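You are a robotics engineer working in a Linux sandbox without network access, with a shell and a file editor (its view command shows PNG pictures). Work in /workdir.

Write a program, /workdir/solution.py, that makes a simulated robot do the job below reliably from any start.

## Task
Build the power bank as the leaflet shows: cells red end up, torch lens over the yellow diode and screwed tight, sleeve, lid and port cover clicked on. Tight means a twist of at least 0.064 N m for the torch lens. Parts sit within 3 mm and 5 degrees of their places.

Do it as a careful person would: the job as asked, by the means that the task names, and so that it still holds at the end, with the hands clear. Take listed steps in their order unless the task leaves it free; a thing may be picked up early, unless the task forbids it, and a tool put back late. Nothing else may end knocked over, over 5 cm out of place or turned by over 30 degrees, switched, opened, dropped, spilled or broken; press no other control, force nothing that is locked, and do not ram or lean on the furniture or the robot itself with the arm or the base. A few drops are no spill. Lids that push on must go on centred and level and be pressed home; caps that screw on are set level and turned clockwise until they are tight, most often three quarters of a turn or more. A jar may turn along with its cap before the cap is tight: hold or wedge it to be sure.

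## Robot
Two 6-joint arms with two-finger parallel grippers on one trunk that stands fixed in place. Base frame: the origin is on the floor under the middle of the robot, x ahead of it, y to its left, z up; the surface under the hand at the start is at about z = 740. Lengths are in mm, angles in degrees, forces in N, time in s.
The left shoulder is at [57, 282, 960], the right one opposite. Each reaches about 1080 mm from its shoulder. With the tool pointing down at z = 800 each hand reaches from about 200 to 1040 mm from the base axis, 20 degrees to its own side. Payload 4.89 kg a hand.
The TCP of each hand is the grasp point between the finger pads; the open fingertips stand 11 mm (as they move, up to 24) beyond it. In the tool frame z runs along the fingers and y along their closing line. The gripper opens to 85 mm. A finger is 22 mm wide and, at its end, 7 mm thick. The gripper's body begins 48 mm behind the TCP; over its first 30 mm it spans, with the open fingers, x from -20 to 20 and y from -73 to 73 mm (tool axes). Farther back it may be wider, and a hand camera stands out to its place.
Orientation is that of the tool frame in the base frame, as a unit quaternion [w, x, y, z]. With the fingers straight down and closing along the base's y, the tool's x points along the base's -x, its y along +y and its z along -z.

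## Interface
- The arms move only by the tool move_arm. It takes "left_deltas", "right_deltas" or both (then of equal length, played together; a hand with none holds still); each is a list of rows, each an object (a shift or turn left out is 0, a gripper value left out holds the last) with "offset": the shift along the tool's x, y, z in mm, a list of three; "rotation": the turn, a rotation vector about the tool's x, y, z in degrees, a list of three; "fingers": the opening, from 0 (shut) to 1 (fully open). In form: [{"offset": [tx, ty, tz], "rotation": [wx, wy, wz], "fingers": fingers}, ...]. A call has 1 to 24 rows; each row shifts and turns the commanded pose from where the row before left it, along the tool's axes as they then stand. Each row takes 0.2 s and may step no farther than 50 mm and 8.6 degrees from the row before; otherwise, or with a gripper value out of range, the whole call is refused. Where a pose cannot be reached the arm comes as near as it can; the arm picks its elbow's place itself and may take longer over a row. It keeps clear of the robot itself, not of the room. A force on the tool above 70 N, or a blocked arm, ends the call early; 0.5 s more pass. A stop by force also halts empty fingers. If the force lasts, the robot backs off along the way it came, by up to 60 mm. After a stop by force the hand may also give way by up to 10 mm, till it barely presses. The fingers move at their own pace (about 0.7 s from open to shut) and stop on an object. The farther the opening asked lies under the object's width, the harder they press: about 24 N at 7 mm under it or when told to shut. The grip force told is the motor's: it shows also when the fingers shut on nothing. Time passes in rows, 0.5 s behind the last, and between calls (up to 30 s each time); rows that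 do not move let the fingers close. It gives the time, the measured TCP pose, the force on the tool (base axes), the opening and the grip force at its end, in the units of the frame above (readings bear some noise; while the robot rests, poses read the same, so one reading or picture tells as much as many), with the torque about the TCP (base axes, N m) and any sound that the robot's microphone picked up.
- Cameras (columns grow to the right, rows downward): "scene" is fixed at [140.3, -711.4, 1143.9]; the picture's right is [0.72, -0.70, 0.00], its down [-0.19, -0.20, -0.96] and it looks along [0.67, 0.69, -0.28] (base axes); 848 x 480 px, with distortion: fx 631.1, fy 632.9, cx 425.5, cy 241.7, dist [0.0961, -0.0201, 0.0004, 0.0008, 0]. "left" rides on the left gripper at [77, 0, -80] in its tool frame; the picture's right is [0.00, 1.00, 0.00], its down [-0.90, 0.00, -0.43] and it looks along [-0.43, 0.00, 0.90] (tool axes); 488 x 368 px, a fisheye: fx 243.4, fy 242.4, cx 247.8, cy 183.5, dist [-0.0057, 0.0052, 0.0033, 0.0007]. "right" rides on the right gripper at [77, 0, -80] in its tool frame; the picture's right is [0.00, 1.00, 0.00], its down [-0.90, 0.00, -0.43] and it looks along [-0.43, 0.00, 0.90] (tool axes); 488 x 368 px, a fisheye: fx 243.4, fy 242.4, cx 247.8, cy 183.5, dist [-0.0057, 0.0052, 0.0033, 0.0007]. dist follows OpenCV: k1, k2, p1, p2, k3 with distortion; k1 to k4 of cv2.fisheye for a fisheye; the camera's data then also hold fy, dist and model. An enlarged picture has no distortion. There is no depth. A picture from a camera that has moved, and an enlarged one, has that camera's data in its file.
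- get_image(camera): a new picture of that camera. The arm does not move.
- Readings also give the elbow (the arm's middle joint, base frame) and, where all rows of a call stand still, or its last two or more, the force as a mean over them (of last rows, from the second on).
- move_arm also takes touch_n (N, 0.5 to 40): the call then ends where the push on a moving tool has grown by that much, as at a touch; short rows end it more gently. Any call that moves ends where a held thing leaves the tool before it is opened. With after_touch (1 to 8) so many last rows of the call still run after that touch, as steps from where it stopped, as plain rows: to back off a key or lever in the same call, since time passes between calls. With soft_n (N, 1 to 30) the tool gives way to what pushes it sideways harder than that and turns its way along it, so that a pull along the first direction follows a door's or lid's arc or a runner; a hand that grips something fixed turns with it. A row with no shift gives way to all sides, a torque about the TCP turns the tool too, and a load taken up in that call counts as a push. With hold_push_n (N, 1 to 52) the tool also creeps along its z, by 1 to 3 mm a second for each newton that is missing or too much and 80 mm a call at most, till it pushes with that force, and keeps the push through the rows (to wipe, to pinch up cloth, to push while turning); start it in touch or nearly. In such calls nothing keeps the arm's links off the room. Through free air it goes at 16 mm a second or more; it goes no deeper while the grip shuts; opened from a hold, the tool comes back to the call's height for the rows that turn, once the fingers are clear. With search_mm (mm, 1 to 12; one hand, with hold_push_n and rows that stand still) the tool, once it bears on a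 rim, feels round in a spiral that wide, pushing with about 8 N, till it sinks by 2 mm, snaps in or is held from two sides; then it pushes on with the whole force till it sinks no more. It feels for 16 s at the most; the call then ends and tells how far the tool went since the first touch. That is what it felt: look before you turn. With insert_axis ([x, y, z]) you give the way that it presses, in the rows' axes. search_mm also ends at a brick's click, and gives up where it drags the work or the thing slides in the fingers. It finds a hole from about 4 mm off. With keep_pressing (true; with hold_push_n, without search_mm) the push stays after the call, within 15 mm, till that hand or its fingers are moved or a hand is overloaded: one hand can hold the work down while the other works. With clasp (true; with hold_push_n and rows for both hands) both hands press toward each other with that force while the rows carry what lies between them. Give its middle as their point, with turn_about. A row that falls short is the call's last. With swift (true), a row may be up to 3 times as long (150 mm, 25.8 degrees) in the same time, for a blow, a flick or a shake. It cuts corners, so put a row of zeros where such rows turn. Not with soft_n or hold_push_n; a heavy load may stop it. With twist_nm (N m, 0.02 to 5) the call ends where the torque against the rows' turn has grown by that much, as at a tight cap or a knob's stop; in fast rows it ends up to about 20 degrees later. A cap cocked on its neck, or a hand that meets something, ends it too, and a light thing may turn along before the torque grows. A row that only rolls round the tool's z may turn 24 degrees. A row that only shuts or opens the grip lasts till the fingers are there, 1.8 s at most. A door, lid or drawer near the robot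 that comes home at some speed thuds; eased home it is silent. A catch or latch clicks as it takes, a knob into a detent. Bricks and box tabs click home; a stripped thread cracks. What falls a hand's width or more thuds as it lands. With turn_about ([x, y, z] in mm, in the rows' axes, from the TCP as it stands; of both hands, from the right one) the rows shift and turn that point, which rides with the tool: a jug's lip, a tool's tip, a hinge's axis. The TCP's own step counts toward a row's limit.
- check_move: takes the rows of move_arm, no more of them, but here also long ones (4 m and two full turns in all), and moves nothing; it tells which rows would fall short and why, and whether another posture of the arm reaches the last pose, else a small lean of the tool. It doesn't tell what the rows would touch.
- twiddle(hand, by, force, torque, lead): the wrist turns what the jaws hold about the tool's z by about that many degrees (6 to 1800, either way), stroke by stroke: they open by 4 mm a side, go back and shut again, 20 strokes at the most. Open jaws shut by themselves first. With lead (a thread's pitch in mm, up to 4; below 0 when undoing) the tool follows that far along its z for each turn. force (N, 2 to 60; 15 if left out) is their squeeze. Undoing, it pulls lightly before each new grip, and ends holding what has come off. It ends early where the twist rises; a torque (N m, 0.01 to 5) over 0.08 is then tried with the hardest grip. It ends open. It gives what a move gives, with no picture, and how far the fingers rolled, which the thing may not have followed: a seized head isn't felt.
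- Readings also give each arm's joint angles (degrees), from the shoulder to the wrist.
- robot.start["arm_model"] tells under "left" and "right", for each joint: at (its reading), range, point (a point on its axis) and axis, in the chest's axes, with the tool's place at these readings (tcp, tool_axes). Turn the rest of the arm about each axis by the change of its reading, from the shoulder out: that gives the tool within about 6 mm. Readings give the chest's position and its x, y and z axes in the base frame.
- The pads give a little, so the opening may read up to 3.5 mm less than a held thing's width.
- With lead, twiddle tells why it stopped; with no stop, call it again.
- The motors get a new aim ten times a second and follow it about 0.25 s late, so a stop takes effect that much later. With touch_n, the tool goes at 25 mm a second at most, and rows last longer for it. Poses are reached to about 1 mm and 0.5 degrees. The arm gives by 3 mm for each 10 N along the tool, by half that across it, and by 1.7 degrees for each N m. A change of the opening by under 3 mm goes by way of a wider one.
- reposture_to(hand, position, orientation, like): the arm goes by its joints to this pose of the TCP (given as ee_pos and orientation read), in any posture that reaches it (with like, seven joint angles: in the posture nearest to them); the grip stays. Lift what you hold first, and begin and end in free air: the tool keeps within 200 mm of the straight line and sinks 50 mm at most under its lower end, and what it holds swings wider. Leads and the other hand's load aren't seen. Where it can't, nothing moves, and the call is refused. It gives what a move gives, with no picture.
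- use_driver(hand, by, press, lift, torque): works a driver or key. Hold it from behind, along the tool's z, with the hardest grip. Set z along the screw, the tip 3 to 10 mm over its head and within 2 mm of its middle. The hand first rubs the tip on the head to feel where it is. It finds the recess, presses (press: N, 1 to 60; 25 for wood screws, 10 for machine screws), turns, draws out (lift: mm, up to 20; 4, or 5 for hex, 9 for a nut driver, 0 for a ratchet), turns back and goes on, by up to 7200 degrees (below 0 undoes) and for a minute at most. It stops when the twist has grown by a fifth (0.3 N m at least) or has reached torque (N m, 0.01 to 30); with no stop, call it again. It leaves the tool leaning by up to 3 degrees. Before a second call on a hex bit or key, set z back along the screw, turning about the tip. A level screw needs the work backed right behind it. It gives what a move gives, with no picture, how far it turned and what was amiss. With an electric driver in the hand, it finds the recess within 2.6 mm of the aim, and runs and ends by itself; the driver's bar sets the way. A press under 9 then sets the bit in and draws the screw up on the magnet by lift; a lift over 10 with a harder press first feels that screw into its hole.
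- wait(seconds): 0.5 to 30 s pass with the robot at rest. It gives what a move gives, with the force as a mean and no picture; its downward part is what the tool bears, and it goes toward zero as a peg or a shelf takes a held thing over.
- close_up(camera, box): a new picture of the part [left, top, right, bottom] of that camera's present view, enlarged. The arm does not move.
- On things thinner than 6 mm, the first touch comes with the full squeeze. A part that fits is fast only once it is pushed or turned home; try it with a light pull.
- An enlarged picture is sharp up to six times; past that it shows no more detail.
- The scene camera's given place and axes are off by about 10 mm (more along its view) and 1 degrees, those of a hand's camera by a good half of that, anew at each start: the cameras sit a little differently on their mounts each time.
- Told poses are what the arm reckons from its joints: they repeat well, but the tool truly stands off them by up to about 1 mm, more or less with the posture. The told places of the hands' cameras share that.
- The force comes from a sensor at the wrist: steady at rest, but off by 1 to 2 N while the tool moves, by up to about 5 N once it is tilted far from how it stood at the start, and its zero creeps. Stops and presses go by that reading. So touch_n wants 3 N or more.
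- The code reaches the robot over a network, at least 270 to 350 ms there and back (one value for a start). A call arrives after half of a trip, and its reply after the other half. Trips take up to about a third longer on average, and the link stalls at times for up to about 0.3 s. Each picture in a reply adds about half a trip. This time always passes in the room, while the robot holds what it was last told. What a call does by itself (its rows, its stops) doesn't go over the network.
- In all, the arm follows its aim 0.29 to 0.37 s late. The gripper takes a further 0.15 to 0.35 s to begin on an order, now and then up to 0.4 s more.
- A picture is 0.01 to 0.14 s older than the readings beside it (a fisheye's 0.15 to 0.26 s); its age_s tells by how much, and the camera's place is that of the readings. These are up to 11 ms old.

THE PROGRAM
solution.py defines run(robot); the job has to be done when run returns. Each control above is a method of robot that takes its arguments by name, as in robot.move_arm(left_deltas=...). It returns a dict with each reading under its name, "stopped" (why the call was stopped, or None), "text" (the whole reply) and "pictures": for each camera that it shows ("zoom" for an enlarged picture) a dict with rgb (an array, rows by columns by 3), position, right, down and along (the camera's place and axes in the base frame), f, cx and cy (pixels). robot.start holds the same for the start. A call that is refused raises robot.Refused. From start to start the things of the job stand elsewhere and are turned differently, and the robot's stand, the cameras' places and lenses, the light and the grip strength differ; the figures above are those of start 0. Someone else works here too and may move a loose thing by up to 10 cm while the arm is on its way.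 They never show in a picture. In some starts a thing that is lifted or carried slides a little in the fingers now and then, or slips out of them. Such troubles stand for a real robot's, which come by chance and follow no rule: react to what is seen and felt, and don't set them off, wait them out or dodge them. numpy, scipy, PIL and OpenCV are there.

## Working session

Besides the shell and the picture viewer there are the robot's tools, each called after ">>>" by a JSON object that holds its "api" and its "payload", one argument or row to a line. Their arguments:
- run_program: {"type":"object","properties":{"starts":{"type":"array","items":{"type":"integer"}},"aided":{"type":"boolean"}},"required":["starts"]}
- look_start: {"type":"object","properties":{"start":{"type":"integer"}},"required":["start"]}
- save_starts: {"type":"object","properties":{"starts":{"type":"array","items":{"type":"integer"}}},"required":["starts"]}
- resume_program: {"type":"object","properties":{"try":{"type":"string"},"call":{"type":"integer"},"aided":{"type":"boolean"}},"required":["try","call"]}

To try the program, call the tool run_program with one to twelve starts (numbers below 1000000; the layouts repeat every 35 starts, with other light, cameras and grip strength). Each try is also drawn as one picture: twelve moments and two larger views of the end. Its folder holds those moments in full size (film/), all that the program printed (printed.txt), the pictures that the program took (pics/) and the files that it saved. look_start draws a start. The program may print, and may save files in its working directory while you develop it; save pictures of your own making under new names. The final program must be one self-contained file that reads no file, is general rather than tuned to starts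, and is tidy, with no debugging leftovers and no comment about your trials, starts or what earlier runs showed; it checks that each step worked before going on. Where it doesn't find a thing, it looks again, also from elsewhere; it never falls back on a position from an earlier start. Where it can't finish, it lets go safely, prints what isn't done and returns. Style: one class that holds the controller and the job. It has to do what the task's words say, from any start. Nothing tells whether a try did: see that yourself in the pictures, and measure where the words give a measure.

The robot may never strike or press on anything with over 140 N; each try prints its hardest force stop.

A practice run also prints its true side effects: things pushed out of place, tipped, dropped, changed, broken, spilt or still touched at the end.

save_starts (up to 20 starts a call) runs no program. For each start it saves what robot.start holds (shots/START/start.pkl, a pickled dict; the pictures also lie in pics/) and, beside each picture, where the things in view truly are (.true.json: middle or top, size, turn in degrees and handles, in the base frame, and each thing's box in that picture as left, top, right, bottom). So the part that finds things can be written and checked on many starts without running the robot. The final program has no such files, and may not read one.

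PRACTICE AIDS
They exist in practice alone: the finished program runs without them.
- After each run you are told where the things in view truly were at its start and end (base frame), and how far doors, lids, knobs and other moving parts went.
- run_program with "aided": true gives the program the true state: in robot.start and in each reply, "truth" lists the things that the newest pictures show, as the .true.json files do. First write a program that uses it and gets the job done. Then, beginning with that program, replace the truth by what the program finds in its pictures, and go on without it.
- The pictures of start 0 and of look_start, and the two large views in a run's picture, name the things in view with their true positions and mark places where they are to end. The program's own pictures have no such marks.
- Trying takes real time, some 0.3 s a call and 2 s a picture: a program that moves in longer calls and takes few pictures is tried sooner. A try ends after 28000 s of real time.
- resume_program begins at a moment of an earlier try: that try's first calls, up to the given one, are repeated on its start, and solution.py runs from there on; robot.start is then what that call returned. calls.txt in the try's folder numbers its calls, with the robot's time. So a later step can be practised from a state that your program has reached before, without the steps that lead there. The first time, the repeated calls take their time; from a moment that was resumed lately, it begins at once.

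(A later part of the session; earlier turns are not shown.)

```bash
cd /workdir; cat dev/fv.py dev/sh.py; grep -h "measure port cover" runs/041_*/log.txt | cut -c1-150; grep -n "pic#" runs/041_start53/log.txt | tail -12
```

```text
"""python dev/fv.py RUN cols size filter... : draws fits (filter: kind substring or pic numbers)"""
from tv import *
S=load(sys.argv[1]); cols,sz=int(sys.argv[2]),int(sys.argv[3]); ims=[]
B=PowerBankBuilder.__new__(PowerBankBuilder)
for op,n,name,guess,sp,others,a,r in fits(sys.argv[1]):
    if op=='detect' and sp>100 and 'all' not in sys.argv: continue
    names=[x for x in sys.argv[4:] if not x[0].isdigit() and x!='all']; nums=[x for x in sys.argv[4:] if x[0].isdigit()]
    if names and not any(x in name for x in names): continue
    if nums and not any(int(x.split('-')[0])<=n<=int(x.split('-')[-1]) for x in nums): continue
    pose=(r[0] if r else None) if op=='detect' else r
    v=view_of(S[n]); m=KINDS[name].looks[0]
    f=fit_model([v],m,guess if pose is None else pose,[1,1,.5,.2,.2,.5] if pose is None else [.01]*6,others)
    ims.append(label(draw(v,m,f.pose,S[n]['rgb'],others),f"{n} {name} {'NONE' if pose is None else ''} {f.score:.2f} v{f.visible:.2f}",sz))
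grid(ims,cols)
import sys,pickle,cv2,numpy as np
sys.path.insert(0,'/workdir')
from ef import grid
S=pickle.load(open(sys.argv[1]+'/shots.pkl','rb')); cols=int(sys.argv[2]); sz=int(sys.argv[3]); pat=sys.argv[4:]
ims=[]
for i,z in enumerate(S):
    if pat and not any(p==str(i) or (not p.isdigit() and p in z['tag']) for p in pat): continue
    k=sz/max(z['rgb'].shape[:2]); im=cv2.resize(z['rgb'][...,::-1],None,fx=k,fy=k,interpolation=cv2.INTER_AREA); cv2.putText(im,f"{i} {z['tag']}",(3,14),0,.5,(0,255,255),1); ims.append(im)
grid(ims,cols)
    measure port cover [ 915.89 -118.72  853.13] yaw -0.0 tilt 0.3 d [0.66 0.02 0.03] [-0.05  0.01  0.66] sc 0.85 
    measure port cover [ 914.31 -118.92  841.23] yaw -0.9 tilt 0.7 d [-0.36  0.08 -0.27] [ 0.35  0.63 -0.53] sc 1.00 
    measure port cover [913.67 -69.1  853.04] yaw -0.3 tilt 0.1 d [-1.23  0.06 -0.07] [-0.01 -0.01  0.1 ] sc 0.87 
    measure port cover [914.73 -69.21 840.98] yaw -0.3 tilt 2.0 d [-0.58  0.07 -0.52] [0.16 2.03 0.31] sc 1.00 
    measure port cover [864.86 -18.72 854.33] yaw -0.6 tilt 0.3 d [-0.08  0.13 -0.17] [-0.    0.15 -0.12] sc 1.00 
    measure port cover [865.31 -19.03 840.91] yaw -0.0 tilt 1.6 d [-0.08 -0.29 -0.59] [-0.2   1.61  0.3 ] sc 1.00 
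    measure port cover [865.08 -26.2  852.73] yaw -3.0 tilt 0.3 d [-0.21 -7.69 -0.1 ] [-0.04 -0.02 -2.34] sc 0.76 
    measure port cover [864.97 -25.86 852.99] yaw -2.8 tilt 0.5 d [-0.74 -7.76  0.26] [-0.04 -0.13 -2.01] sc 0.76 
    measure port cover [865.75 -18.13 853.4 ] yaw -0.7 tilt 0.2 d [ 0.24 -0.37  0.1 ] [ 0.03  0.02 -0.25] sc 0.85 
    measure port cover [865.15 -18.63 841.05] yaw -0.8 tilt 1.5 d [-0.79  0.07 -0.45] [-0.08  1.5  -0.01] sc 1.00 
    measure port cover [ 865.41 -118.38  853.54] yaw 0.2 tilt 0.1 d [ 0.46 -0.18  0.34] [ 0.01 -0.21  0.12] sc 1.00 
    measure port cover [ 864.58 -118.69  840.5 ] yaw 0.3 tilt 1.5 d [-0.32 -0.03 -1.  ] [0.34 1.43 0.31] sc 1.00 
    measure port cover [863.05  32.55 853.6 ] yaw -0.5 tilt 0.1 d [-0.28  0.41 -0.  ] [-0.   -0.   -0.41] sc 0.92 
    measure port cover [863.69  31.82 840.82] yaw -0.0 tilt 2.1 d [-0.8  -0.41 -0.68] [-0.94  1.83  0.6 ] sc 1.00 
    measure port cover [867.   -17.61 853.12] yaw -1.8 tilt 0.1 d [0.45 0.01 0.03] [-0.01  0.03  0.11] sc 0.92 
    measure port cover [865.87 -18.57 841.56] yaw -1.8 tilt 1.5 d [-0.11 -0.51  0.06] [ 0.65  1.37 -0.04] sc 1.00 
    measure port cover [867.08  32.52 852.22] yaw -0.0 tilt 0.1 d [0.79 0.57 0.11] [-0.04  0.02  0.09] sc 0.92 
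    measure port cover [865.83  31.18 841.17] yaw -0.3 tilt 0.9 d [-0.43 -0.16 -0.33] [-0.16  0.87 -0.15] sc 1.00 
    measure port cover [865.22  31.36 852.83] yaw -0.7 tilt 0.1 d [0.16 0.3  0.03] [-0.02  0.04 -0.03] sc 1.00 
    measure port cover [864.72  31.18 841.23] yaw -0.8 tilt 2.3 d [-0.15 -0.02 -0.27] [-0.12  2.26 -0.25] sc 1.00 
    measure port cover [865.61 -17.08 853.03] yaw -0.8 tilt 0.3 d [-1.14  0.42 -0.27] [ 0.02  0.23 -0.73] sc 1.00 
    measure port cover [866.45 -17.99 841.27] yaw 0.1 tilt 1.2 d [-0.4  -0.07 -0.23] [-0.49  1.14  0.5 ] sc 1.00 
    measure port cover [ 865.34 -119.57  853.91] yaw -2.5 tilt 0.1 d [-0.84 -0.76  0.1 ] [-0.17  0.03 -1.81] sc 1.00 
    measure port cover [ 864.73 -119.68  841.38] yaw 0.6 tilt 0.7 d [-0.34 -0.2  -0.12] [0.2  0.65 1.26] sc 1.00 
    measure port cover [864.61 -19.66 853.95] yaw -0.1 tilt 0.2 d [-0.63 -0.21  0.05] [-0.01  0.01  0.46] sc 0.85 
    measure port cover [865.17 -19.73 841.34] yaw -1.1 tilt 1.7 d [-0.6   0.   -0.16] [ 0.35  1.61 -0.25] sc 1.00 
494:298 pic#82 right fit>confirm>look
501:300 pic#83 right pick>glance>look
515:308 pic#84 right fit>sight_stack>look
518:310 pic#85 right pick>glance>look
524:314 pic#86 right insert>measure_hold>look
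543:326 pic#87 right fit>sight_stack>look
546:328 pic#88 right pick>glance>look
552:332 pic#89 right insert>measure_hold>look
572:345 pic#90 right fit>sight_stack>look
575:347 pic#91 right pick>glance>look
581:351 pic#92 right insert>measure_hold>look
589:357 pic#93 right fit>confirm>look
```

```bash
cd /workdir; python dev/fv.py 41/53 3 450 86 89 92; cat dev/tv.py; grep -h -A1 "measure_hold" runs/041_*/log.txt | grep "measure " | sed 's/measure \(.*\) \[[^]]*\] yaw.* d \(.*\) sc \([0-9.]*\).*/\1 \2 \3/' | grep -v "^ *cell" | sort | cut -c1-120
```

```text
import sys,pickle,time,glob,os
sys.path.insert(0,'/workdir'); sys.path.insert(0,'/workdir/dev')
from ef import grid
import core
from core import *
np.set_printoptions(suppress=True,linewidth=200,precision=2)
NONE=slab(1,1,0,1)
def desc(T):
    return f"{T[:3,3]} yaw {heading(T[:3,0]):.1f} tilt {slant(T[:3,2]):.1f}"
def draw(view,model,pose,rgb,others=NONE,k=1):
    seen=find_edges(view,model,pose,.7,others); im=cv2.resize(np.ascontiguousarray(rgb[...,::-1]),None,fx=k,fy=k)
    ok=seen.found&(abs(seen.offsets)<0.3+0.6*seen.pixel)
    for u,v,o in zip(pixels(view,seen.points),seen.visible,ok):
        if abs(u).max()<5000: cv2.circle(im,tuple(int(a) for a in ((u+.5)*k-.5)*16),20,(255,255,0) if o else (255,0,255) if v else (128,128,128),-1,cv2.LINE_AA,4)
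    return im
def M(e,h=0): return Record(edges=e,solids=NONE-np.r_[0,0,999,[0]*13],height=h,play=.3)
def dims(V,model,x,pose,free,others=NONE,dof=(0,1,5),solids=None):
    x=np.array(x,float); mk=lambda y:(M(model(*y)) if solids is None else Record(edges=model(*y),solids=solids,play=.3))
    for it in range(6):
        J=[];R=[]
        for v in V:
            s=find_edges(v,mk(x),pose,1.5 if it<2 else .8,others); cols=[]
            if not s.found.any(): continue
            for k in free:
                y=x.copy(); y[k]+=1e-3; s2=facing_edges(v,mk(y),pose); cols.append((((s2.points-s.points)*s.normals).sum(1)/1e-3)[s.found])
            J.append(np.c_[np.array(cols).T.reshape(s.found.sum(),-1),edge_slopes(s,pose)[:,dof]]); R.append(s.offsets[s.found])
        J=np.vstack(J);R=np.concatenate(R); d=robust_step(J,R,.3,np.ones(J.shape[1])*5,np.zeros(J.shape[1])); x[list(free)]+=d[:len(free)]; c=np.zeros(6); c[list(dof)]=d[len(free):]; pose=pose@nudge(c)
    print(x,desc(pose),'med',np.median(abs(R)).round(3),len(R)); return x,pose
def rundir(n):
    a=str(n).split('/'); return glob.glob(f'/workdir/runs/{int(a[0]):03d}_start'+(a[1] if a[1:] else '*'))[0]
def load(n):
    S=[]
    with open(rundir(n)+'/shots.stream','rb') as f:
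        while True:
            try: z=pickle.load(f)
            except EOFError: return S
            z['rgb']=cv2.imdecode(z.pop('jpg'),cv2.IMREAD_COLOR); S.append(z)
def view_of(z,mount=None):
    return make_view(z,z['mount'] if mount is None else mount,posed(z['tool'],np.vstack([finger_solids(z['w']),PALM])))
def label(im,t,sz=None):
    im=np.ascontiguousarray(im)
    if sz: k=sz/max(im.shape[:2]); im=cv2.resize(im,None,fx=k,fy=k,interpolation=cv2.INTER_AREA)
    cv2.putText(im,t,(3,14),0,.5,(0,255,255),1); return im
def fits(n):
    F=[]
    with open(rundir(n)+'/fits.stream','rb') as f:
        while True:
            try: F.append(pickle.load(f))
            except EOFError: return F
if __name__=='__main__':
    S=load(sys.argv[1]); cols,sz=int(sys.argv[2]),int(sys.argv[3]); idx=[]
    for a in sys.argv[4:]:
        idx+=list(range(int(a.split('-')[0]),min(len(S),int(a.split('-')[-1])+1))) if a[0].isdigit() else [i for i,z in enumerate(S) if a in z['who']]
    grid([label(S[i]['rgb'][...,::-1],f"{i} {S[i]['hand'][0]} {S[i]['who'][-28:]}",sz) for i in idx],cols)
    circuit board [ 0.03 -0.27 -0.18] [ 0.04  0.59 -0.07] 0.95
    circuit board [ 0.08  0.15 -0.14] [0.04 0.67 0.04] 0.93
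    circuit board [ 0.18  0.27 -1.36] [ 0.11  0.47 -0.06] 0.89
    circuit board [ 0.38  0.19 -0.19] [ 0.17  0.4  -0.25] 0.96
    circuit board [ 0.58  0.17 -0.71] [ 0.06  0.5  -0.26] 0.89
    circuit board [-0.17  0.27 -0.95] [-0.05 -0.26  0.05] 0.95
    circuit board [-0.23  0.26  0.34] [ 0.12  0.21 -0.03] 0.84
    circuit board [-0.32  0.38 -0.69] [ 0.14  0.37 -0.21] 0.88
    circuit board [-0.38  0.29 -0.9 ] [ 0.19  0.1  -0.17] 0.83
    circuit board [-0.5  0.6 -0.3] [ 0.02 -0.16 -0.16] 0.93
    circuit board [0.04 0.46 0.41] [ 0.02  0.52 -0.11] 0.84
    circuit board [0.13 0.41 0.08] [0.09 0.44 0.04] 0.95
    deep holder [ 0.04 -0.09 -0.95] [ 0.08 -0.04  0.15] 0.88
    deep holder [ 0.27  0.32 -0.75] [-0.16 -0.44 -0.11] 0.93
    deep holder [ 0.31 -0.65 -0.57] [ 0.11 -0.35 -0.02] 0.90
    deep holder [ 0.33 -0.12 -0.54] [ 0.16 -0.04 -0.01] 0.89
    deep holder [ 0.5  -0.19 -0.3 ] [-0.02 -0.21  0.05] 0.84
    deep holder [ 0.54 -0.31  0.43] [-0.01 -0.34 -0.04] 0.87
    deep holder [ 0.67 -0.28 -0.21] [-0.12 -0.92 -0.33] 0.83
    deep holder [-0.01  0.32 -1.06] [-0.04 -0.12 -0.27] 0.89
    deep holder [-0.22  0.11 -0.14] [ 0.13 -0.25 -0.14] 0.92
    deep holder [-0.27  0.18 -0.76] [ 0.   -0.06  0.07] 0.85
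    deep holder [-0.41 -0.06 -0.66] [ 0.09 -0.19 -0.13] 0.92
    deep holder [-0.94  0.07 -1.08] [ 0.19 -0.75  0.19] 0.85
    lid [ 0.17 -0.2  -1.5 ] [ 0.04  0.   -0.12] 0.93
    lid [ 0.38  0.02 -0.43] [ 0.11 -0.02  0.02] 0.94
    lid [ 0.8   0.24 -0.76] [ 0.04  0.04 -0.  ] 0.90
    lid [ 0.83  0.27 -1.51] [ 0.13 -0.04  0.2 ] 0.91
    lid [ 0.94 -0.44 -2.05] [-0.07 -0.09  0.16] 0.89
    lid [ 1.17  0.76 -0.7 ] [-0.12 -0.19  0.05] 0.89
    lid [-0.19  0.36 -0.74] [ 0.03 -0.18  0.11] 0.98
    lid [-0.47  0.35  0.39] [0.06 0.27 0.17] 0.93
    lid [-0.53  0.06 -0.52] [ 0.14 -0.15  0.31] 0.88
    lid [-0.54  0.49  0.14] [-0.16  0.2   0.19] 0.97
    lid [-1.05  0.07 -1.01] [ 0.07  0.17 -0.3 ] 0.88
    lid [-1.14 -0.16 -0.31] [-0.16  0.03 -0.1 ] 0.91
    measure cell None  | mid [854.7   4.9 866.4] true [854.0, 6.0, 853.0] -94.0 1
    minus plate [ 0.09 -0.12 -0.66] [-0.09  0.36 -0.01] 1.00
    minus plate [ 0.44  0.08 -0.4 ] [-0.31 -0.18 -0.06] 1.00
    minus plate [ 0.5  -0.04 -0.22] [-0.12 -0.09  0.07] 1.00
    minus plate [ 0.69  0.42 -0.4 ] [-0.14 -0.09  0.17] 0.99
    minus plate [-0.02  0.37  0.83] [-0.09 -0.11 -0.07] 1.00
    minus plate [-0.03  0.18 -0.2 ] [-0.06  0.   -0.15] 1.00
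    minus plate [-0.03 -0.51 -0.72] [-0.13 -0.13  0.11] 1.00
    minus plate [-0.18  0.09  0.94] [-0.01 -0.11 -0.21] 1.00
    minus plate [-0.3  -0.33 -0.28] [-0.1   0.3  -0.15] 1.00
    minus plate [-0.45 -0.24  0.36] [-0.22  0.13 -0.01] 1.00
    minus plate [-0.47 -0.21 -0.1 ] [-0.17  0.26 -0.17] 1.00
    minus plate [-0.61 -0.51  0.44] [-0.14  0.19 -0.04] 1.00
    plus plate [ 0.22  0.34 -0.64] [ 0.19  0.45 -0.1 ] 1.00
    plus plate [ 0.22 -0.34  0.51] [-0.02  0.03 -0.1 ] 1.00
    plus plate [ 0.34 -0.07  0.51] [-0.25 -0.19  0.06] 1.00
    plus plate [-0.01 -0.29  1.07] [-0.16 -0.11 -0.02] 1.00
    plus plate [-0.02  0.5   0.43] [-0.01  0.15 -0.  ] 0.99
    plus plate [-0.1   0.66  0.19] [ 0.03  0.45 -0.06] 0.99
    plus plate [-0.12  0.18  0.32] [0.11 0.35 0.09] 1.00
    plus plate [-0.31 -0.34 -0.  ] [-0.2   0.31 -0.13] 1.00
    plus plate [-0.49 -0.47  0.89] [-0.07  0.19  0.09] 0.99
    plus plate [-0.52 -0.06  0.75] [-0.04 -0.06 -0.03] 1.00
    plus plate [-0.71 -0.45  0.57] [-0.17  0.16 -0.15] 1.00
    plus plate [0.17 0.15 0.05] [-0.07  0.45 -0.01] 1.00
    port cover [ 0.24 -0.37  0.1 ] [ 0.03  0.02 -0.25] 0.85
    port cover [ 0.46 -0.18  0.34] [ 0.01 -0.21  0.12] 1.00
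    port cover [-0.08  0.13 -0.17] [-0.    0.15 -0.12] 1.00
    port cover [-0.21 -7.69 -0.1 ] [-0.04 -0.02 -2.34] 0.76
    port cover [-0.28  0.41 -0.  ] [-0.   -0.   -0.41] 0.92
    port cover [-0.63 -0.21  0.05] [-0.01  0.01  0.46] 0.85
    port cover [-0.74 -7.76  0.26] [-0.04 -0.13 -2.01] 0.76
    port cover [-0.84 -0.76  0.1 ] [-0.17  0.03 -1.81] 1.00
    port cover [-1.14  0.42 -0.27] [ 0.02  0.23 -0.73] 1.00
    port cover [-1.23  0.06 -0.07] [-0.01 -0.01  0.1 ] 0.87
    port cover [0.16 0.3  0.03] [-0.02  0.04 -0.03] 1.00
    port cover [0.45 0.01 0.03] [-0.01  0.03  0.11] 0.92
    port cover [0.66 0.02 0.03] [-0.05  0.01  0.66] 0.85
    port cover [0.79 0.57 0.11] [-0.04  0.02  0.09] 0.92
    shallow holder [ 0.08 -0.16  0.3 ] [-0.07 -0.22  0.02] 0.99
    shallow holder [ 0.31 -0.73  0.15] [-0.08 -0.49  0.09] 0.99
    shallow holder [ 0.34  0.11 -0.1 ] [ 0.03 -0.62 -0.13] 0.99
    shallow holder [ 0.34 -0.19 -1.  ] [-0.2  -0.58 -0.29] 0.97
    shallow holder [ 0.42 -0.03 -1.19] [0.07 0.41 0.16] 0.99
    shallow holder [ 0.71  0.   -0.92] [ 0.08  0.19 -0.06] 0.99
    shallow holder [-0.19  0.05 -0.41] [-0.2  -0.62 -0.06] 0.97
    shallow holder [-0.2   0.64 -0.89] [ 0.18 -0.01 -0.08] 0.95
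    shallow holder [-0.37  0.33 -0.54] [-0.24 -0.77  0.04] 0.99
    shallow holder [-0.63 -0.13 -0.63] [-0.71  0.66  0.27] 0.98
    shallow holder [-0.7   0.03  0.79] [ 0.64 -0.25 -0.52] 0.97
    shallow holder [0.39 0.41 0.91] [ 0.52  0.77 -0.15] 0.88
    sleeve [ 0.01 -0.02 -0.8 ] [-0.19  0.35  0.  ] 0.83
    sleeve [ 0.13 -0.24 -0.2 ] [ 0.28 -0.13  0.3 ] 0.90
    sleeve [ 0.5  -0.41 -0.14] [ 0.05 -0.12  0.34] 0.84
    sleeve [ 0.82  0.06 -0.59] [ 0.19 -0.04 -0.12] 0.90
    sleeve [ 1.03 -0.2  -3.7 ] [ 0.16 -0.15 -0.2 ] 0.93
    sleeve [ 1.11 -0.15 -0.55] [ 0.09  0.02 -0.17] 0.83
    sleeve [-0.18  0.07  0.32] [-0.05 -0.09 -0.01] 0.78
    sleeve [-0.37  0.19 -0.73] [-0.11  0.01 -0.06] 0.92
    sleeve [-0.59  0.13  0.29] [ 0.06 -0.08 -0.31] 0.90
    sleeve [-0.69  0.21 -0.15] [-0.31 -0.02 -0.11] 0.91
    sleeve [-1.05 -0.17  0.18] [0.17 0.28 0.01] 0.89
    sleeve [0.31 0.28 0.24] [-0.2  -0.   -0.28] 0.83
    torch lens [ 1.33 -0.07  0.36] [ 0.13 -0.15  0.  ] 0.92
    torch lens [-0.04 -0.22 -0.02] [ 0.05 -0.07  0.  ] 0.92
    torch lens [-0.09  0.01  0.32] [ 0.05 -0.32  0.  ] 0.89
    torch lens [-0.13 -0.37  0.41] [-0.05 -0.33  0.  ] 0.92
    torch lens [-0.29 -0.32  0.48] [ 0.04 -0.32  0.  ] 0.87
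    torch lens [-0.42 -0.58  0.04] [ 0.05 -0.19  0.  ] 0.95
    torch lens [-0.61 -0.17 -0.06] [-0.04 -0.15 -0.  ] 0.92
    torch lens [-0.65  0.12  0.04] [ 0.02 -0.16  0.  ] 0.84
    torch lens [-0.85 -0.32  0.14] [ 0.02 -0.24 -0.  ] 0.89
    torch lens [-0.98  0.33  0.02] [-0.04 -0.03 -0.  ] 0.86
    torch lens [0.67 0.28 0.07] [-0.09 -0.27  0.  ] 0.92
    torch lens [0.89 0.27 0.17] [-0.08 -0.39 -0.  ] 1.00
```

View /workdir/tmp/a.png

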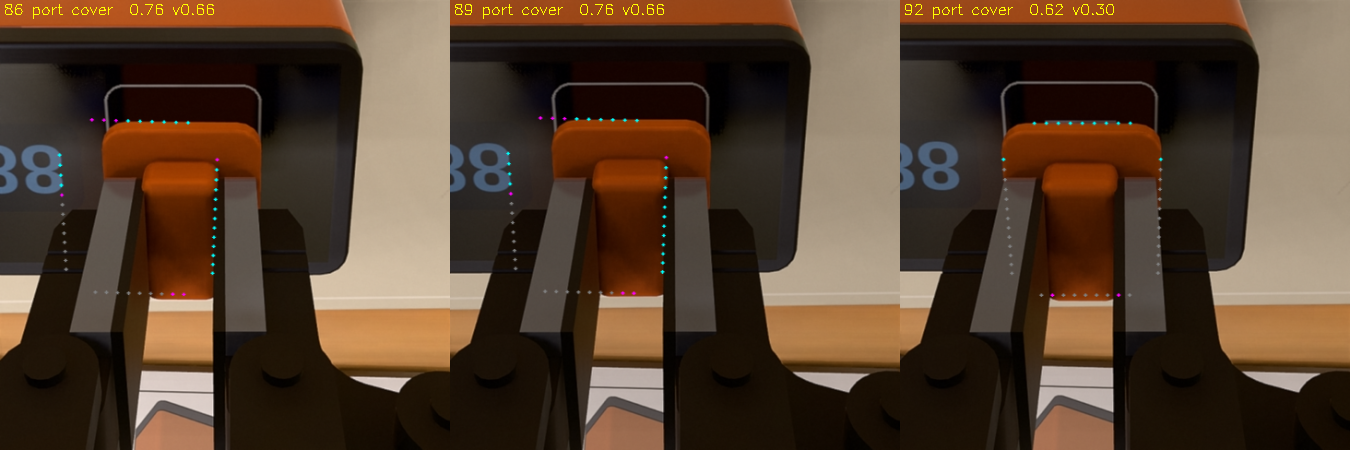

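```bash
cd /workdir; for k in "cell" "deep holder" "shallow holder" "circuit board" sleeve lid "torch lens" "port cover" "minus plate" "plus plate"; do echo -n "$k hold: "; grep -h -A1 "measure_hold" runs/029_*/log.txt runs/03*/log.txt runs/04*/log.txt 2>/dev/null| grep "measure $k [\[N]" | sed 's/.* sc \([0-9.]*\).*/\1/; s/.*None.*/0/' | sort -n | head -8 | tr '\n' ' '; echo -n " | confirm: ";  grep -h -A1 "confirm>look" runs/029_*/log.txt runs/03*/log.txt runs/04*/log.txt 2>/dev/null| grep "measure $k [\[N]" | sed 's/.* sc \([0-9.]*\).*/\1/; s/.*None.*/0/' | sort -n | head -6 | tr '\n' ' '; echo -n " | stack: ";  grep -h -A1 "sight_stack>look" runs/029_*/log.txt runs/03*/log.txt runs/04*/log.txt 2>/dev/null| grep "measure $k [\[N]" | sed 's/.* sc \([0-9.]*\).*/\1/; s/.*None.*/0/' | sort -n | head -6 | tr '\n' ' ';echo -n " | glance: ";  grep -h "detect $k \[" runs/029_*/log.txt runs/03*/log.txt runs/04*/log.txt 2>/dev/null | sed 's/.* sc \([0-9.]*\).*/\1/; s/.*\[\].*/0/' | sort -n | head -8 | tr '\n' ' '; echo; done; grep -h "screw_on n0" runs/0[34]*/log.txt | cut -d' ' -f3,15- | cut -c1-170
```

```text
cell hold: 0 0.97 1.00 1.00 1.00 1.00 1.00 1.00  | confirm: 1.00 1.00 1.00 1.00 1.00 1.00  | stack:  | glance: 0 0 0 0 0 1.00 1.00 1.00 
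deep holder hold: 0 0.83 0.84 0.85 0.85 0.86 0.87 0.87  | confirm: 0.88 0.92 0.93 0.95 0.95 0.96  | stack: 0.89 0.90 0.90 0.90 0.91 0.91  | glance: 0.84 0.92 0.93 0.94 0.94 0.95 0.95 0.96 
shallow holder hold: 0.88 0.95 0.95 0.97 0.97 0.97 0.97 0.97  | confirm: 0.96 0.97 0.99 0.99 1.00 1.00  | stack: 0.99 1.00 1.00 1.00  | glance: 0 0.96 1.00 1.00 1.00 1.00 1.00 1.00 
circuit board hold: 0.83 0.84 0.84 0.88 0.88 0.88 0.89 0.89  | confirm: 0.85 0.88 0.88 0.89 0.89 0.92  | stack: 0.86 0.86 0.87 0.88 0.89 0.89  | glance: 0.81 0.81 0.83 0.84 0.85 0.86 0.86 0.86 
sleeve hold: 0.78 0.83 0.83 0.83 0.84 0.84 0.85 0.89  | confirm: 0.99 0.99 0.99 1.00 1.00 1.00  | stack: 1.00 1.00  | glance: 0 0 0 0 0.94 0.99 0.99 0.99 
lid hold: 0 0.88 0.88 0.89 0.89 0.90 0.90 0.91  | confirm: 0.98 0.98 0.98 0.98 0.98 0.99  | stack: 0.96 0.96 0.96 0.98 0.98 0.98  | glance: 0 0 0.80 0.82 0.82 0.97 0.97 0.99 
torch lens hold: 0.84 0.86 0.87 0.87 0.88 0.89 0.89 0.89  | confirm: 0.92 0.96 0.96 0.96 1.00 1.00  | stack:  | glance: 0 0 0.88 0.88 0.92 1.00 1.00 1.00 
port cover hold: 0 0 0 0.76 0.76 0.77 0.77 0.77  | confirm: 1.00 1.00 1.00 1.00 1.00 1.00  | stack:  | glance: 0 0 0 0 0.80 0.89 0.93 1.00 
minus plate hold: 0.95 0.95 0.95 0.96 0.97 0.97 0.97 0.97  | confirm: 0.99 1.00 1.00 1.00 1.00 1.00  | stack:  | glance: 0.98 1.00 1.00 1.00 1.00 1.00 1.00 1.00 
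plus plate hold: 0.91 0.93 0.93 0.94 0.95 0.96 0.97 0.97  | confirm: 1.00 1.00 1.00 1.00 1.00 1.00  | stack:  | glance: 0.94 0.95 0.95 0.97 0.97 0.97 0.98 0.98 
r 0.03 w 37.7  {'fingers rolled': 500.0, 'strokes': 4}
r 0.05 w 37.7  {'fingers rolled': 500.0, 'strokes': 4}
r 0.03 w 24.8 it has come off its thread and is still held {'heard': 'pop', 'fingers rolled': 72.0, 'strokes': 3}
r -0.01 w 38.1  {'fingers rolled': 500.0, 'strokes': 4}
r -0.01 w 38.1  {'fingers rolled': 500.0, 'strokes': 4}
r 0.02 w 38.1 the twist at the wrist rose to the torque asked for {'fingers rolled': 182.0, 'strokes': 3}
r 0.0 w 37.5  {'fingers rolled': 500.0, 'strokes': 4}
r 0.0 w 37.5  {'fingers rolled': 500.0, 'strokes': 4}
r -0.01 w 37.5 the twist at the wrist rose to the torque asked for {'fingers rolled': 66.0, 'strokes': 3}
r -0.02 w 37.9  {'fingers rolled': 500.0, 'strokes': 4}
r 0.0 w 37.9  {'fingers rolled': 500.0, 'strokes': 4}
r 0.0 w 37.7 the twist at the wrist rose to the torque asked for {'fingers rolled': 72.0, 'strokes': 3}
r -0.01 w 37.6  {'fingers rolled': 500.0, 'strokes': 4}
r -0.01 w 37.6  {'fingers rolled': 500.0, 'strokes': 4}
r 0.0 w 37.6 the twist at the wrist rose to the torque asked for {'fingers rolled': 72.0, 'strokes': 3}
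r 0.01 w 37.7  {'fingers rolled': 500.0, 'strokes': 4}
r 0.01 w 37.7  {'fingers rolled': 500.0, 'strokes': 4}
r 0.0 w 37.7 the twist at the wrist rose to the torque asked for {'fingers rolled': 62.0, 'strokes': 3}
r 0.02 w 37.4  {'fingers rolled': 500.0, 'strokes': 4}
r 0.01 w 37.4  {'fingers rolled': 500.0, 'strokes': 4}
r 0.01 w 37.4 the twist at the wrist rose to the torque asked for {'fingers rolled': 61.0, 'strokes': 3}
r -0.01 w 24.8 it has come off its thread and is still held {'heard': 'pop', 'fingers rolled': 60.0, 'strokes': 1}
r 0.01 w 37.6  {'fingers rolled': 500.0, 'strokes': 4}
r 0.01 w 36.9 the twist at the wrist rose to the torque asked for {'fingers rolled': 405.0, 'strokes': 5}
r 0.01 w 37.6  {'fingers rolled': 500.0, 'strokes': 4}
r 0.01 w 37.6  {'fingers rolled': 500.0, 'strokes': 4}
r 0.03 w 37.6 the twist at the wrist rose to the torque asked for {'fingers rolled': 62.0, 'strokes': 3}
r -0.01 w 37.6  {'fingers rolled': 500.0, 'strokes': 4}
r 0.0 w 37.6  {'fingers rolled': 500.0, 'strokes': 4}
r 0.0 w 37.6 the twist at the wrist rose to the torque asked for {'fingers rolled': 61.0, 'strokes': 3}
r -0.01 w 37.5  {'fingers rolled': 500.0, 'strokes': 4}
r -0.01 w 37.2  {'fingers rolled': 500.0, 'strokes': 4}
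r -0.02 w 37.2 the twist at the wrist rose to the torque asked for {'fingers rolled': 176.0, 'strokes': 3}
r -0.02 w 37.6  {'fingers rolled': 500.0, 'strokes': 4}
r -0.03 w 37.6  {'fingers rolled': 500.0, 'strokes': 4}
r -0.02 w 37.6 the twist at the wrist rose to the torque asked for {'fingers rolled': 61.0, 'strokes': 3}
r -0.01 w 38.1  {'fingers rolled': 500.0, 'strokes': 4}
r -0.01 w 38.1  {'fingers rolled': 500.0, 'strokes': 4}
r 0.01 w 38.1 the twist at the wrist rose to the torque asked for {'fingers rolled': 51.0, 'strokes': 3}
```

```bash
cd /workdir; grep -l "come off" runs/*/log.txt; grep -c "pop" runs/0[234]*/log.txt | grep -v ":0"; f=$(grep -l "rolled': 72.0, 'strokes': 3" runs/*/log.txt | xargs grep -l "come off" | head -1); echo $f; n=$(grep -n "STEP 17" $f | cut -d: -f1); tail -n +$n $f | grep -v "pic#\|visit>travel\|plan .*None" | cut -c1-220 | head -60;  grep -A1 "measure_hold" runs/029_*/log.txt runs/03*/log.txt runs/04*/log.txt | grep -B1 "measure port cover None\|measure port cover.*sc 0.7\|measure lid None\|measure deep holder None" | cut -c1-200
```

```text
runs/040_start17/log.txt
runs/041_start56/log.txt
runs/029_start11/log.txt:9
runs/029_start2/log.txt:9
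runs/029_start22/log.txt:10
runs/029_start6/log.txt:9
runs/040_start17/log.txt:1
runs/041_start56/log.txt:1
runs/040_start17/log.txt
    ===== STEP 17 torch lens at call 659 real 1198
    attempt at call 659
    plan fit torch lens [ 924.17 -299.49  747.99] yaw -0.1 tilt 0.0 0.1s right cost 20.6 grasp [ 0.    0.   26.93] tilt 0 open 41 rolls 1 1
660 t2176/1200 r fit>sight_stack>travel n14 at [864.2, -83.5, 928.8] F [1.5, -1.0, 1.7] Tz 0.03 w 85.1  
    measure lid [865.03 -45.   827.11] yaw -90.4 tilt 0.1 d [ 0.22  0.57 -0.39] [-0.09 -0.02  0.18] sc 1.00 
662 t2180/1203 r fit>pick>travel n11 at [924.1, -299.8, 852.1] F [1.5, -1.0, 1.3] Tz 0.04 w 41.4  
    detect torch lens ['[ 924.63 -299.31  747.99] yaw -0.1 tilt 0.0 sc 1.00'] 
664 t2185/1206 r fit>pick>lower n17 at [924.7, -299.1, 775.1] F [1.6, -1.0, 1.9] Tz 0.05 w 41.4  
    lowered True off [0.07 0.21 0.18] [-0.11  0.11 -0.21] slack 52
665 t2187/1207 r fit>pick>grip n1 at [924.7, -299.1, 775.3] F [1.5, -0.8, 1.8] Tz 0.04 w 24.8  
    DROPPED torch lens row 5
667 t2192/1210 r fit>travel n13 at [894.4, -190.9, 877.9] F [1.4, -1.3, 1.9] Tz 0.04 w 0.0 test drop 
    TROUBLE the torch lens left the fingers
    SEARCH torch lens 3 [  46. -200.    0.]
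    candidates ['[ 920. -282.  755.] tilt 2 sc 1.00', '[ 925. -282.  759.] tilt 55 sc 1.00']
    INSPECT torch lens pics 110 from [ 920.   -281.55  754.97] -> True [ 920.55 -281.51  747.59] yaw -121.0 tilt 0.6 sc 0.98 vis 1.00 (0, 50) [ 920.5  -281.58  748.  ] yaw -121.0 tilt 0.0  12s
    SEARCH END missing 0
    attempt at call 679
    plan fit torch lens [ 920.5  -281.58  748.  ] yaw -121.0 tilt 0.0 0.1s right cost 21.2 grasp [ 0.    0.   26.93] tilt 0 open 41 rolls -1 1
    measure lid [865.04 -45.   827.1 ] yaw -90.4 tilt 0.1 d [-0.    0.01 -0.4 ] [-0.1  -0.01  0.01] sc 1.00 
680 t2264/1287 r fit>pick>travel n19 at [920.2, -281.4, 853.1] F [1.2, -1.3, 1.6] Tz 0.05 w 41.1  
    glance True moved [ 0.08 -0.08  0.  ] [ 0.  0. -0.] sc 1.0 
682 t2269/1290 r fit>pick>lower n17 at [920.8, -281.8, 774.7] F [1.7, -0.7, 1.8] Tz 0.03 w 41.1  
    lowered True off [ 0.21 -0.14 -0.23] [-0.11  0.12 -0.27] slack 54
683 t2270/1291 r fit>pick>grip n1 at [920.8, -281.7, 774.8] F [1.7, -1.2, 1.7] Tz 0.02 w 24.8  
684 t2274/1294 r fit>travel n13 at [864.8, -82.5, 887.9] F [1.4, -1.4, 1.5] Tz 0.04 w 24.8  
    measure torch lens [864.81 -82.65 861.12] yaw 14.7 tilt 0.1 d [ 0.07 -0.21  0.15] [-0.23 -0.3  -0.  ] sc 0.88 
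686 t2276/1296 r fit>insert n5 at [865.0, -82.9, 878.3] F [1.6, -1.2, 1.8] Tz 0.03 w 24.8  
687 t2279/1299 r fit>insert>lower n8 at [864.7, -83.1, 869.9] F [2.0, -1.2, 1.8] Tz 0.03 w 24.8 TOUCH 
    lowered True off [-0.14 -0.22  4.62] [ 0.09 -0.09 -0.07] slack 40
688 t2309/1336 r fit>fasten>screw_on n0 at [865.6, -82.8, 869.2] F [1.8, -1.3, 1.9] Tz 0.03 w 37.7  {'fingers rolled': 500.0, 'strokes': 4}
689 t2348/1375 r fit>fasten>screw_on n0 at [864.8, -82.9, 867.7] F [1.7, -1.1, 1.6] Tz 0.05 w 37.7  {'fingers rolled': 500.0, 'strokes': 4}
690 t2369/1397 r fit>fasten>screw_on n0 at [864.9, -82.7, 867.8] F [1.7, -1.1, 1.2] Tz 0.03 w 24.8 it has come off its thread and is still held {'heard': 'pop', 'fingers rolled': 72.0, 'strokes': 3}
691 t2373/1406 r fit>fasten>screw_on n15 at [865.0, -82.6, 868.1] F [1.7, -1.2, 1.5] Tz 0.03 w 24.8  
692 t2374/1409 r fasten>screw_on>grip n1 at [865.0, -82.6, 868.1] F [1.6, -1.0, 1.4] Tz 0.04 w 24.8  
693 t2376/1413 r fit>fasten>screw_on n6 at [865.0, -82.6, 868.1] F [1.6, -1.0, 1.6] Tz 0.05 w 24.8  
694 t2378/1418 r fit>fasten>screw_on n6 at [865.1, -82.6, 868.1] F [1.6, -0.7, 1.4] Tz 0.03 w 24.8  
695 t2380/1422 r fit>fasten>screw_on n6 at [865.1, -82.6, 868.1] F [1.8, -0.6, 1.5] Tz 0.03 w 24.8  
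696 t2382/1426 r fit>fasten>screw_on n6 at [865.1, -82.6, 868.0] F [1.6, -1.0, 1.1] Tz 0.05 w 24.8  
697 t2385/1429 r fit>fasten>screw_on n6 at [865.1, -82.6, 868.0] F [1.6, -1.5, 1.1] Tz 0.04 w 24.8  
698 t2387/1433 r fit>fasten>screw_on n6 at [865.1, -82.6, 868.0] F [1.8, -1.3, 1.1] Tz 0.06 w 24.8  
699 t2389/1436 r fit>fasten>screw_on n6 at [865.1, -82.6, 868.0] F [1.4, -1.2, 1.6] Tz 0.04 w 24.8  
700 t2391/1440 r fit>fasten>screw_on n6 at [865.1, -82.6, 867.9] F [1.6, -1.0, 1.1] Tz 0.04 w 24.8  
701 t2393/1444 r fit>fasten>screw_on n6 at [865.1, -82.6, 867.9] F [1.6, -1.3, 1.3] Tz 0.06 w 24.8  
702 t2396/1447 r fit>fasten>screw_on n6 at [865.1, -82.6, 867.9] F [1.5, -1.2, 1.1] Tz 0.03 w 24.8  
703 t2399/1453 r fit>fasten>screw_on n6 at [865.0, -82.5, 867.9] F [1.5, -0.9, 1.3] Tz 0.04 w 24.8  
704 t2401/1456 r fit>fasten>screw_on n6 at [865.0, -82.5, 867.9] F [1.6, -0.9, 1.3] Tz 0.05 w 24.8  
705 t2403/1460 r fit>fasten>screw_on n6 at [865.0, -82.5, 867.9] F [1.5, -1.1, 1.0] Tz 0.05 w 24.8  
706 t2405/1464 r fit>fasten>screw_on n6 at [865.0, -82.6, 867.8] F [1.3, -1.2, 0.9] Tz 0.04 w 24.8  
707 t2407/1467 r fit>fasten>screw_on n6 at [865.0, -82.6, 867.8] F [1.7, -1.1, 1.2] Tz 0.04 w 24.8  
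708 t2410/1471 r fit>fasten>screw_on n6 at [865.0, -82.6, 867.8] F [2.0, -1.2, 1.2] Tz 0.05 w 24.8  
709 t2412/1475 r fit>fasten>screw_on n6 at [865.0, -82.6, 867.8] F [1.8, -1.3, 1.1] Tz 0.04 w 24.8  
710 t2414/1479 r fit>fasten>screw_on n6 at [865.0, -82.6, 867.8] F [1.5, -1.4, 1.3] Tz 0.04 w 24.8  
711 t2416/1483 r fit>fasten>screw_on n6 at [864.9, -82.6, 867.8] F [2.0, -1.0, 1.1] Tz 0.05 w 24.8  
712 t2418/1487 r fit>fasten>screw_on n6 at [864.9, -82.6, 867.8] F [1.6, -1.1, 1.3] Tz 0.06 w 24.8  
713 t2420/1492 r fit>fasten>screw_on n6 at [864.8, -82.7, 867.8] F [1.9, -1.1, 1.4] Tz 0.08 w 24.8  
714 t2423/1498 r fit>fasten>screw_on n6 at [864.7, -82.7, 867.8] F [1.5, -1.2, 1.2] Tz 0.08 w 24.8  
715 t2425/1504 r fit>fasten>screw_on n6 at [864.6, -82.7, 867.8] F [1.5, -1.0, 1.3] Tz 0.09 w 24.8  
716 t2427/1509 r fit>fasten>screw_on n6 at [864.5, -82.7, 867.8] F [1.3, -1.1, 1.2] Tz 0.08 w 24.8  
717 t2429/1515 r fit>fasten>screw_on n6 at [864.4, -82.7, 867.8] F [1.7, -0.7, 1.2] Tz 0.05 w 24.8  
runs/029_start11/log.txt:258 pic#77 left put_aside>measure_hold>look
runs/029_start11/log.txt-    measure lid None  
--
runs/029_start11/log.txt:335 pic#92 right put_aside>measure_hold>look
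runs/029_start11/log.txt-    measure port cover [ 615.11 -274.96  830.56] yaw 0.2 tilt 0.4 d [ 0.12  0.34 -0.02] [-0.03 -0.    0.04] sc 0.77 
--
runs/029_start11/log.txt:371 pic#100 right put_aside>measure_hold>look
runs/029_start11/log.txt-    measure port cover [ 614.86 -274.51  830.25] yaw -0.1 tilt 0.2 d [ 0.32  0.14 -0.  ] [ 0.  -0.  -0.2] sc 0.77 
--
runs/029_start11/log.txt:407 pic#108 right put_aside>measure_hold>look
runs/029_start11/log.txt-    measure port cover [ 615.17 -274.83  830.26] yaw -0.4 tilt 0.2 d [ 0.46  0.33 -0.01] [ 0.   -0.   -0.36] sc 0.77 
--
runs/029_start11/log.txt:425 pic#112 right put_aside>measure_hold>look
runs/029_start11/log.txt-    measure port cover [ 614.44 -275.01  830.52] yaw -0.4 tilt 0.2 d [ 0.47  0.28 -0.01] [ 0.  -0.  -0.3] sc 0.77 
--
runs/029_start11/log.txt:443 pic#116 right put_aside>measure_hold>look
runs/029_start11/log.txt-    measure port cover [ 615.18 -274.69  830.67] yaw -0.1 tilt 0.1 d [ 0.59  0.2  -0.01] [ 0.   -0.   -0.24] sc 0.77 
--
runs/029_start22/log.txt:72 pic#28 right put_aside>measure_hold>look
runs/029_start22/log.txt-    measure deep holder None  | mid [ 564.8 -255.9  844.7] true [563.0, -257.0, 845.0] 180.0 7
--
runs/029_start22/log.txt:316 pic#88 right put_aside>measure_hold>look
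runs/029_start22/log.txt-    measure port cover [ 564.37 -255.56  830.15] yaw -0.7 tilt 0.1 d [-0.14  0.62 -0.03] [ 0.   -0.01 -0.63] sc 0.77 
--
runs/029_start22/log.txt:334 pic#92 right put_aside>measure_hold>look
runs/029_start22/log.txt-    measure port cover [ 565.12 -256.36  829.75] yaw -0.3 tilt 0.1 d [ 0.75  0.15 -0.  ] [ 0.   0.  -0.2] sc 0.77 
--
runs/029_start22/log.txt:352 pic#96 right put_aside>measure_hold>look
runs/029_start22/log.txt-    measure port cover [ 564.64 -255.26  829.45] yaw -0.4 tilt 0.2 d [ 0.14  0.11 -0.  ] [ 0.   -0.   -0.16] sc 0.77 
--
runs/029_start22/log.txt:388 pic#104 right put_aside>measure_hold>look
runs/029_start22/log.txt-    measure port cover [ 564.36 -256.44  830.55] yaw 0.1 tilt 0.2 d [-0.04 -0.05  0.  ] [ 0.01  0.   -0.1 ] sc 0.77 
--
runs/029_start22/log.txt:406 pic#108 right put_aside>measure_hold>look
runs/029_start22/log.txt-    measure port cover [ 564.53 -256.    830.37] yaw -0.5 tilt 0.2 d [-0.21  0.01 -0.  ] [ 0.04 -0.   -0.52] sc 0.77 
--
runs/029_start22/log.txt:424 pic#112 right put_aside>measure_hold>look
runs/029_start22/log.txt-    measure port cover [ 565.2  -256.15  830.17] yaw 0.2 tilt 0.4 d [ 0.59  0.4  -0.02] [-0.02 -0.   -0.08] sc 0.77 
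--
runs/029_start22/log.txt:442 pic#116 right put_aside>measure_hold>look
runs/029_start22/log.txt-    measure port cover [ 564.22 -255.56  829.75] yaw -0.4 tilt 0.2 d [ 0.    0.28 -0.01] [-0.01 -0.   -0.1 ] sc 0.77 
--
runs/029_start6/log.txt:408 pic#111 right put_aside>measure_hold>look
runs/029_start6/log.txt-    measure port cover None  
--
runs/029_start6/log.txt:444 pic#119 right put_aside>measure_hold>look
runs/029_start6/log.txt-    measure port cover None  
--
runs/029_start6/log.txt:462 pic#123 right put_aside>measure_hold>look
runs/029_start6/log.txt-    measure port cover None  
--
runs/041_start53/log.txt:314 pic#86 right insert>measure_hold>look
runs/041_start53/log.txt-    measure port cover [865.08 -26.2  852.73] yaw -3.0 tilt 0.3 d [-0.21 -7.69 -0.1 ] [-0.04 -0.02 -2.34] sc 0.76 
--
runs/041_start53/log.txt:332 pic#89 right insert>measure_hold>look
runs/041_start53/log.txt-    measure port cover [864.97 -25.86 852.99] yaw -2.8 tilt 0.5 d [-0.74 -7.76  0.26] [-0.04 -0.13 -2.01] sc 0.76 
```

```bash
cd /workdir; ls; wc -l src/*; cat dev/mode.py; cat dev/build.sh; cat dev/ed.py
```

```text
dev
ef.py
lib0.py
m1.py
m2.py
m3.py
m4.py
m5.py
m6.py
mont.py
pics
runs
shots
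solution.py
src
start0
tmp
truthlist.py
  143 src/a_geometry.py
  178 src/b_parts.py
  201 src/c_vision.py
   81 src/d_robot.py
  161 src/e_job.py
  752 src/f_class.py
 1516 total
b.build()
cd /workdir; cat src/a_geometry.py src/b_parts.py src/c_vision.py src/d_robot.py src/e_job.py src/f_class.py > dev/core.py; python -m py_compile dev/core.py
def sub(f,*pairs):
    f='/workdir/src/'+f; s=open(f).read()
    for a,b in zip(pairs[::2],pairs[1::2]):
        assert a in s,(f,a)
        s=s.replace(a,b)
    open(f,'w').write(s)
def redef(f,name,text):
    import re
    f='/workdir/src/'+f; s=open(f).read()
    m=re.search(r'^( *)def '+name+r'\(',s,re.M); ind=m.group(1)
    e=re.compile(r'^\n*'+r' {0,%d}[^ \n)\]]'%len(ind),re.M).search(s,s.index('\n',m.start())+1)
    end=e.start() if e else len(s)
    open(f,'w').write(s[:m.start()]+text.strip('\n')+'\n'+s[end:] if text.strip() else s[:m.start()]+s[end:].lstrip('\n'))
```

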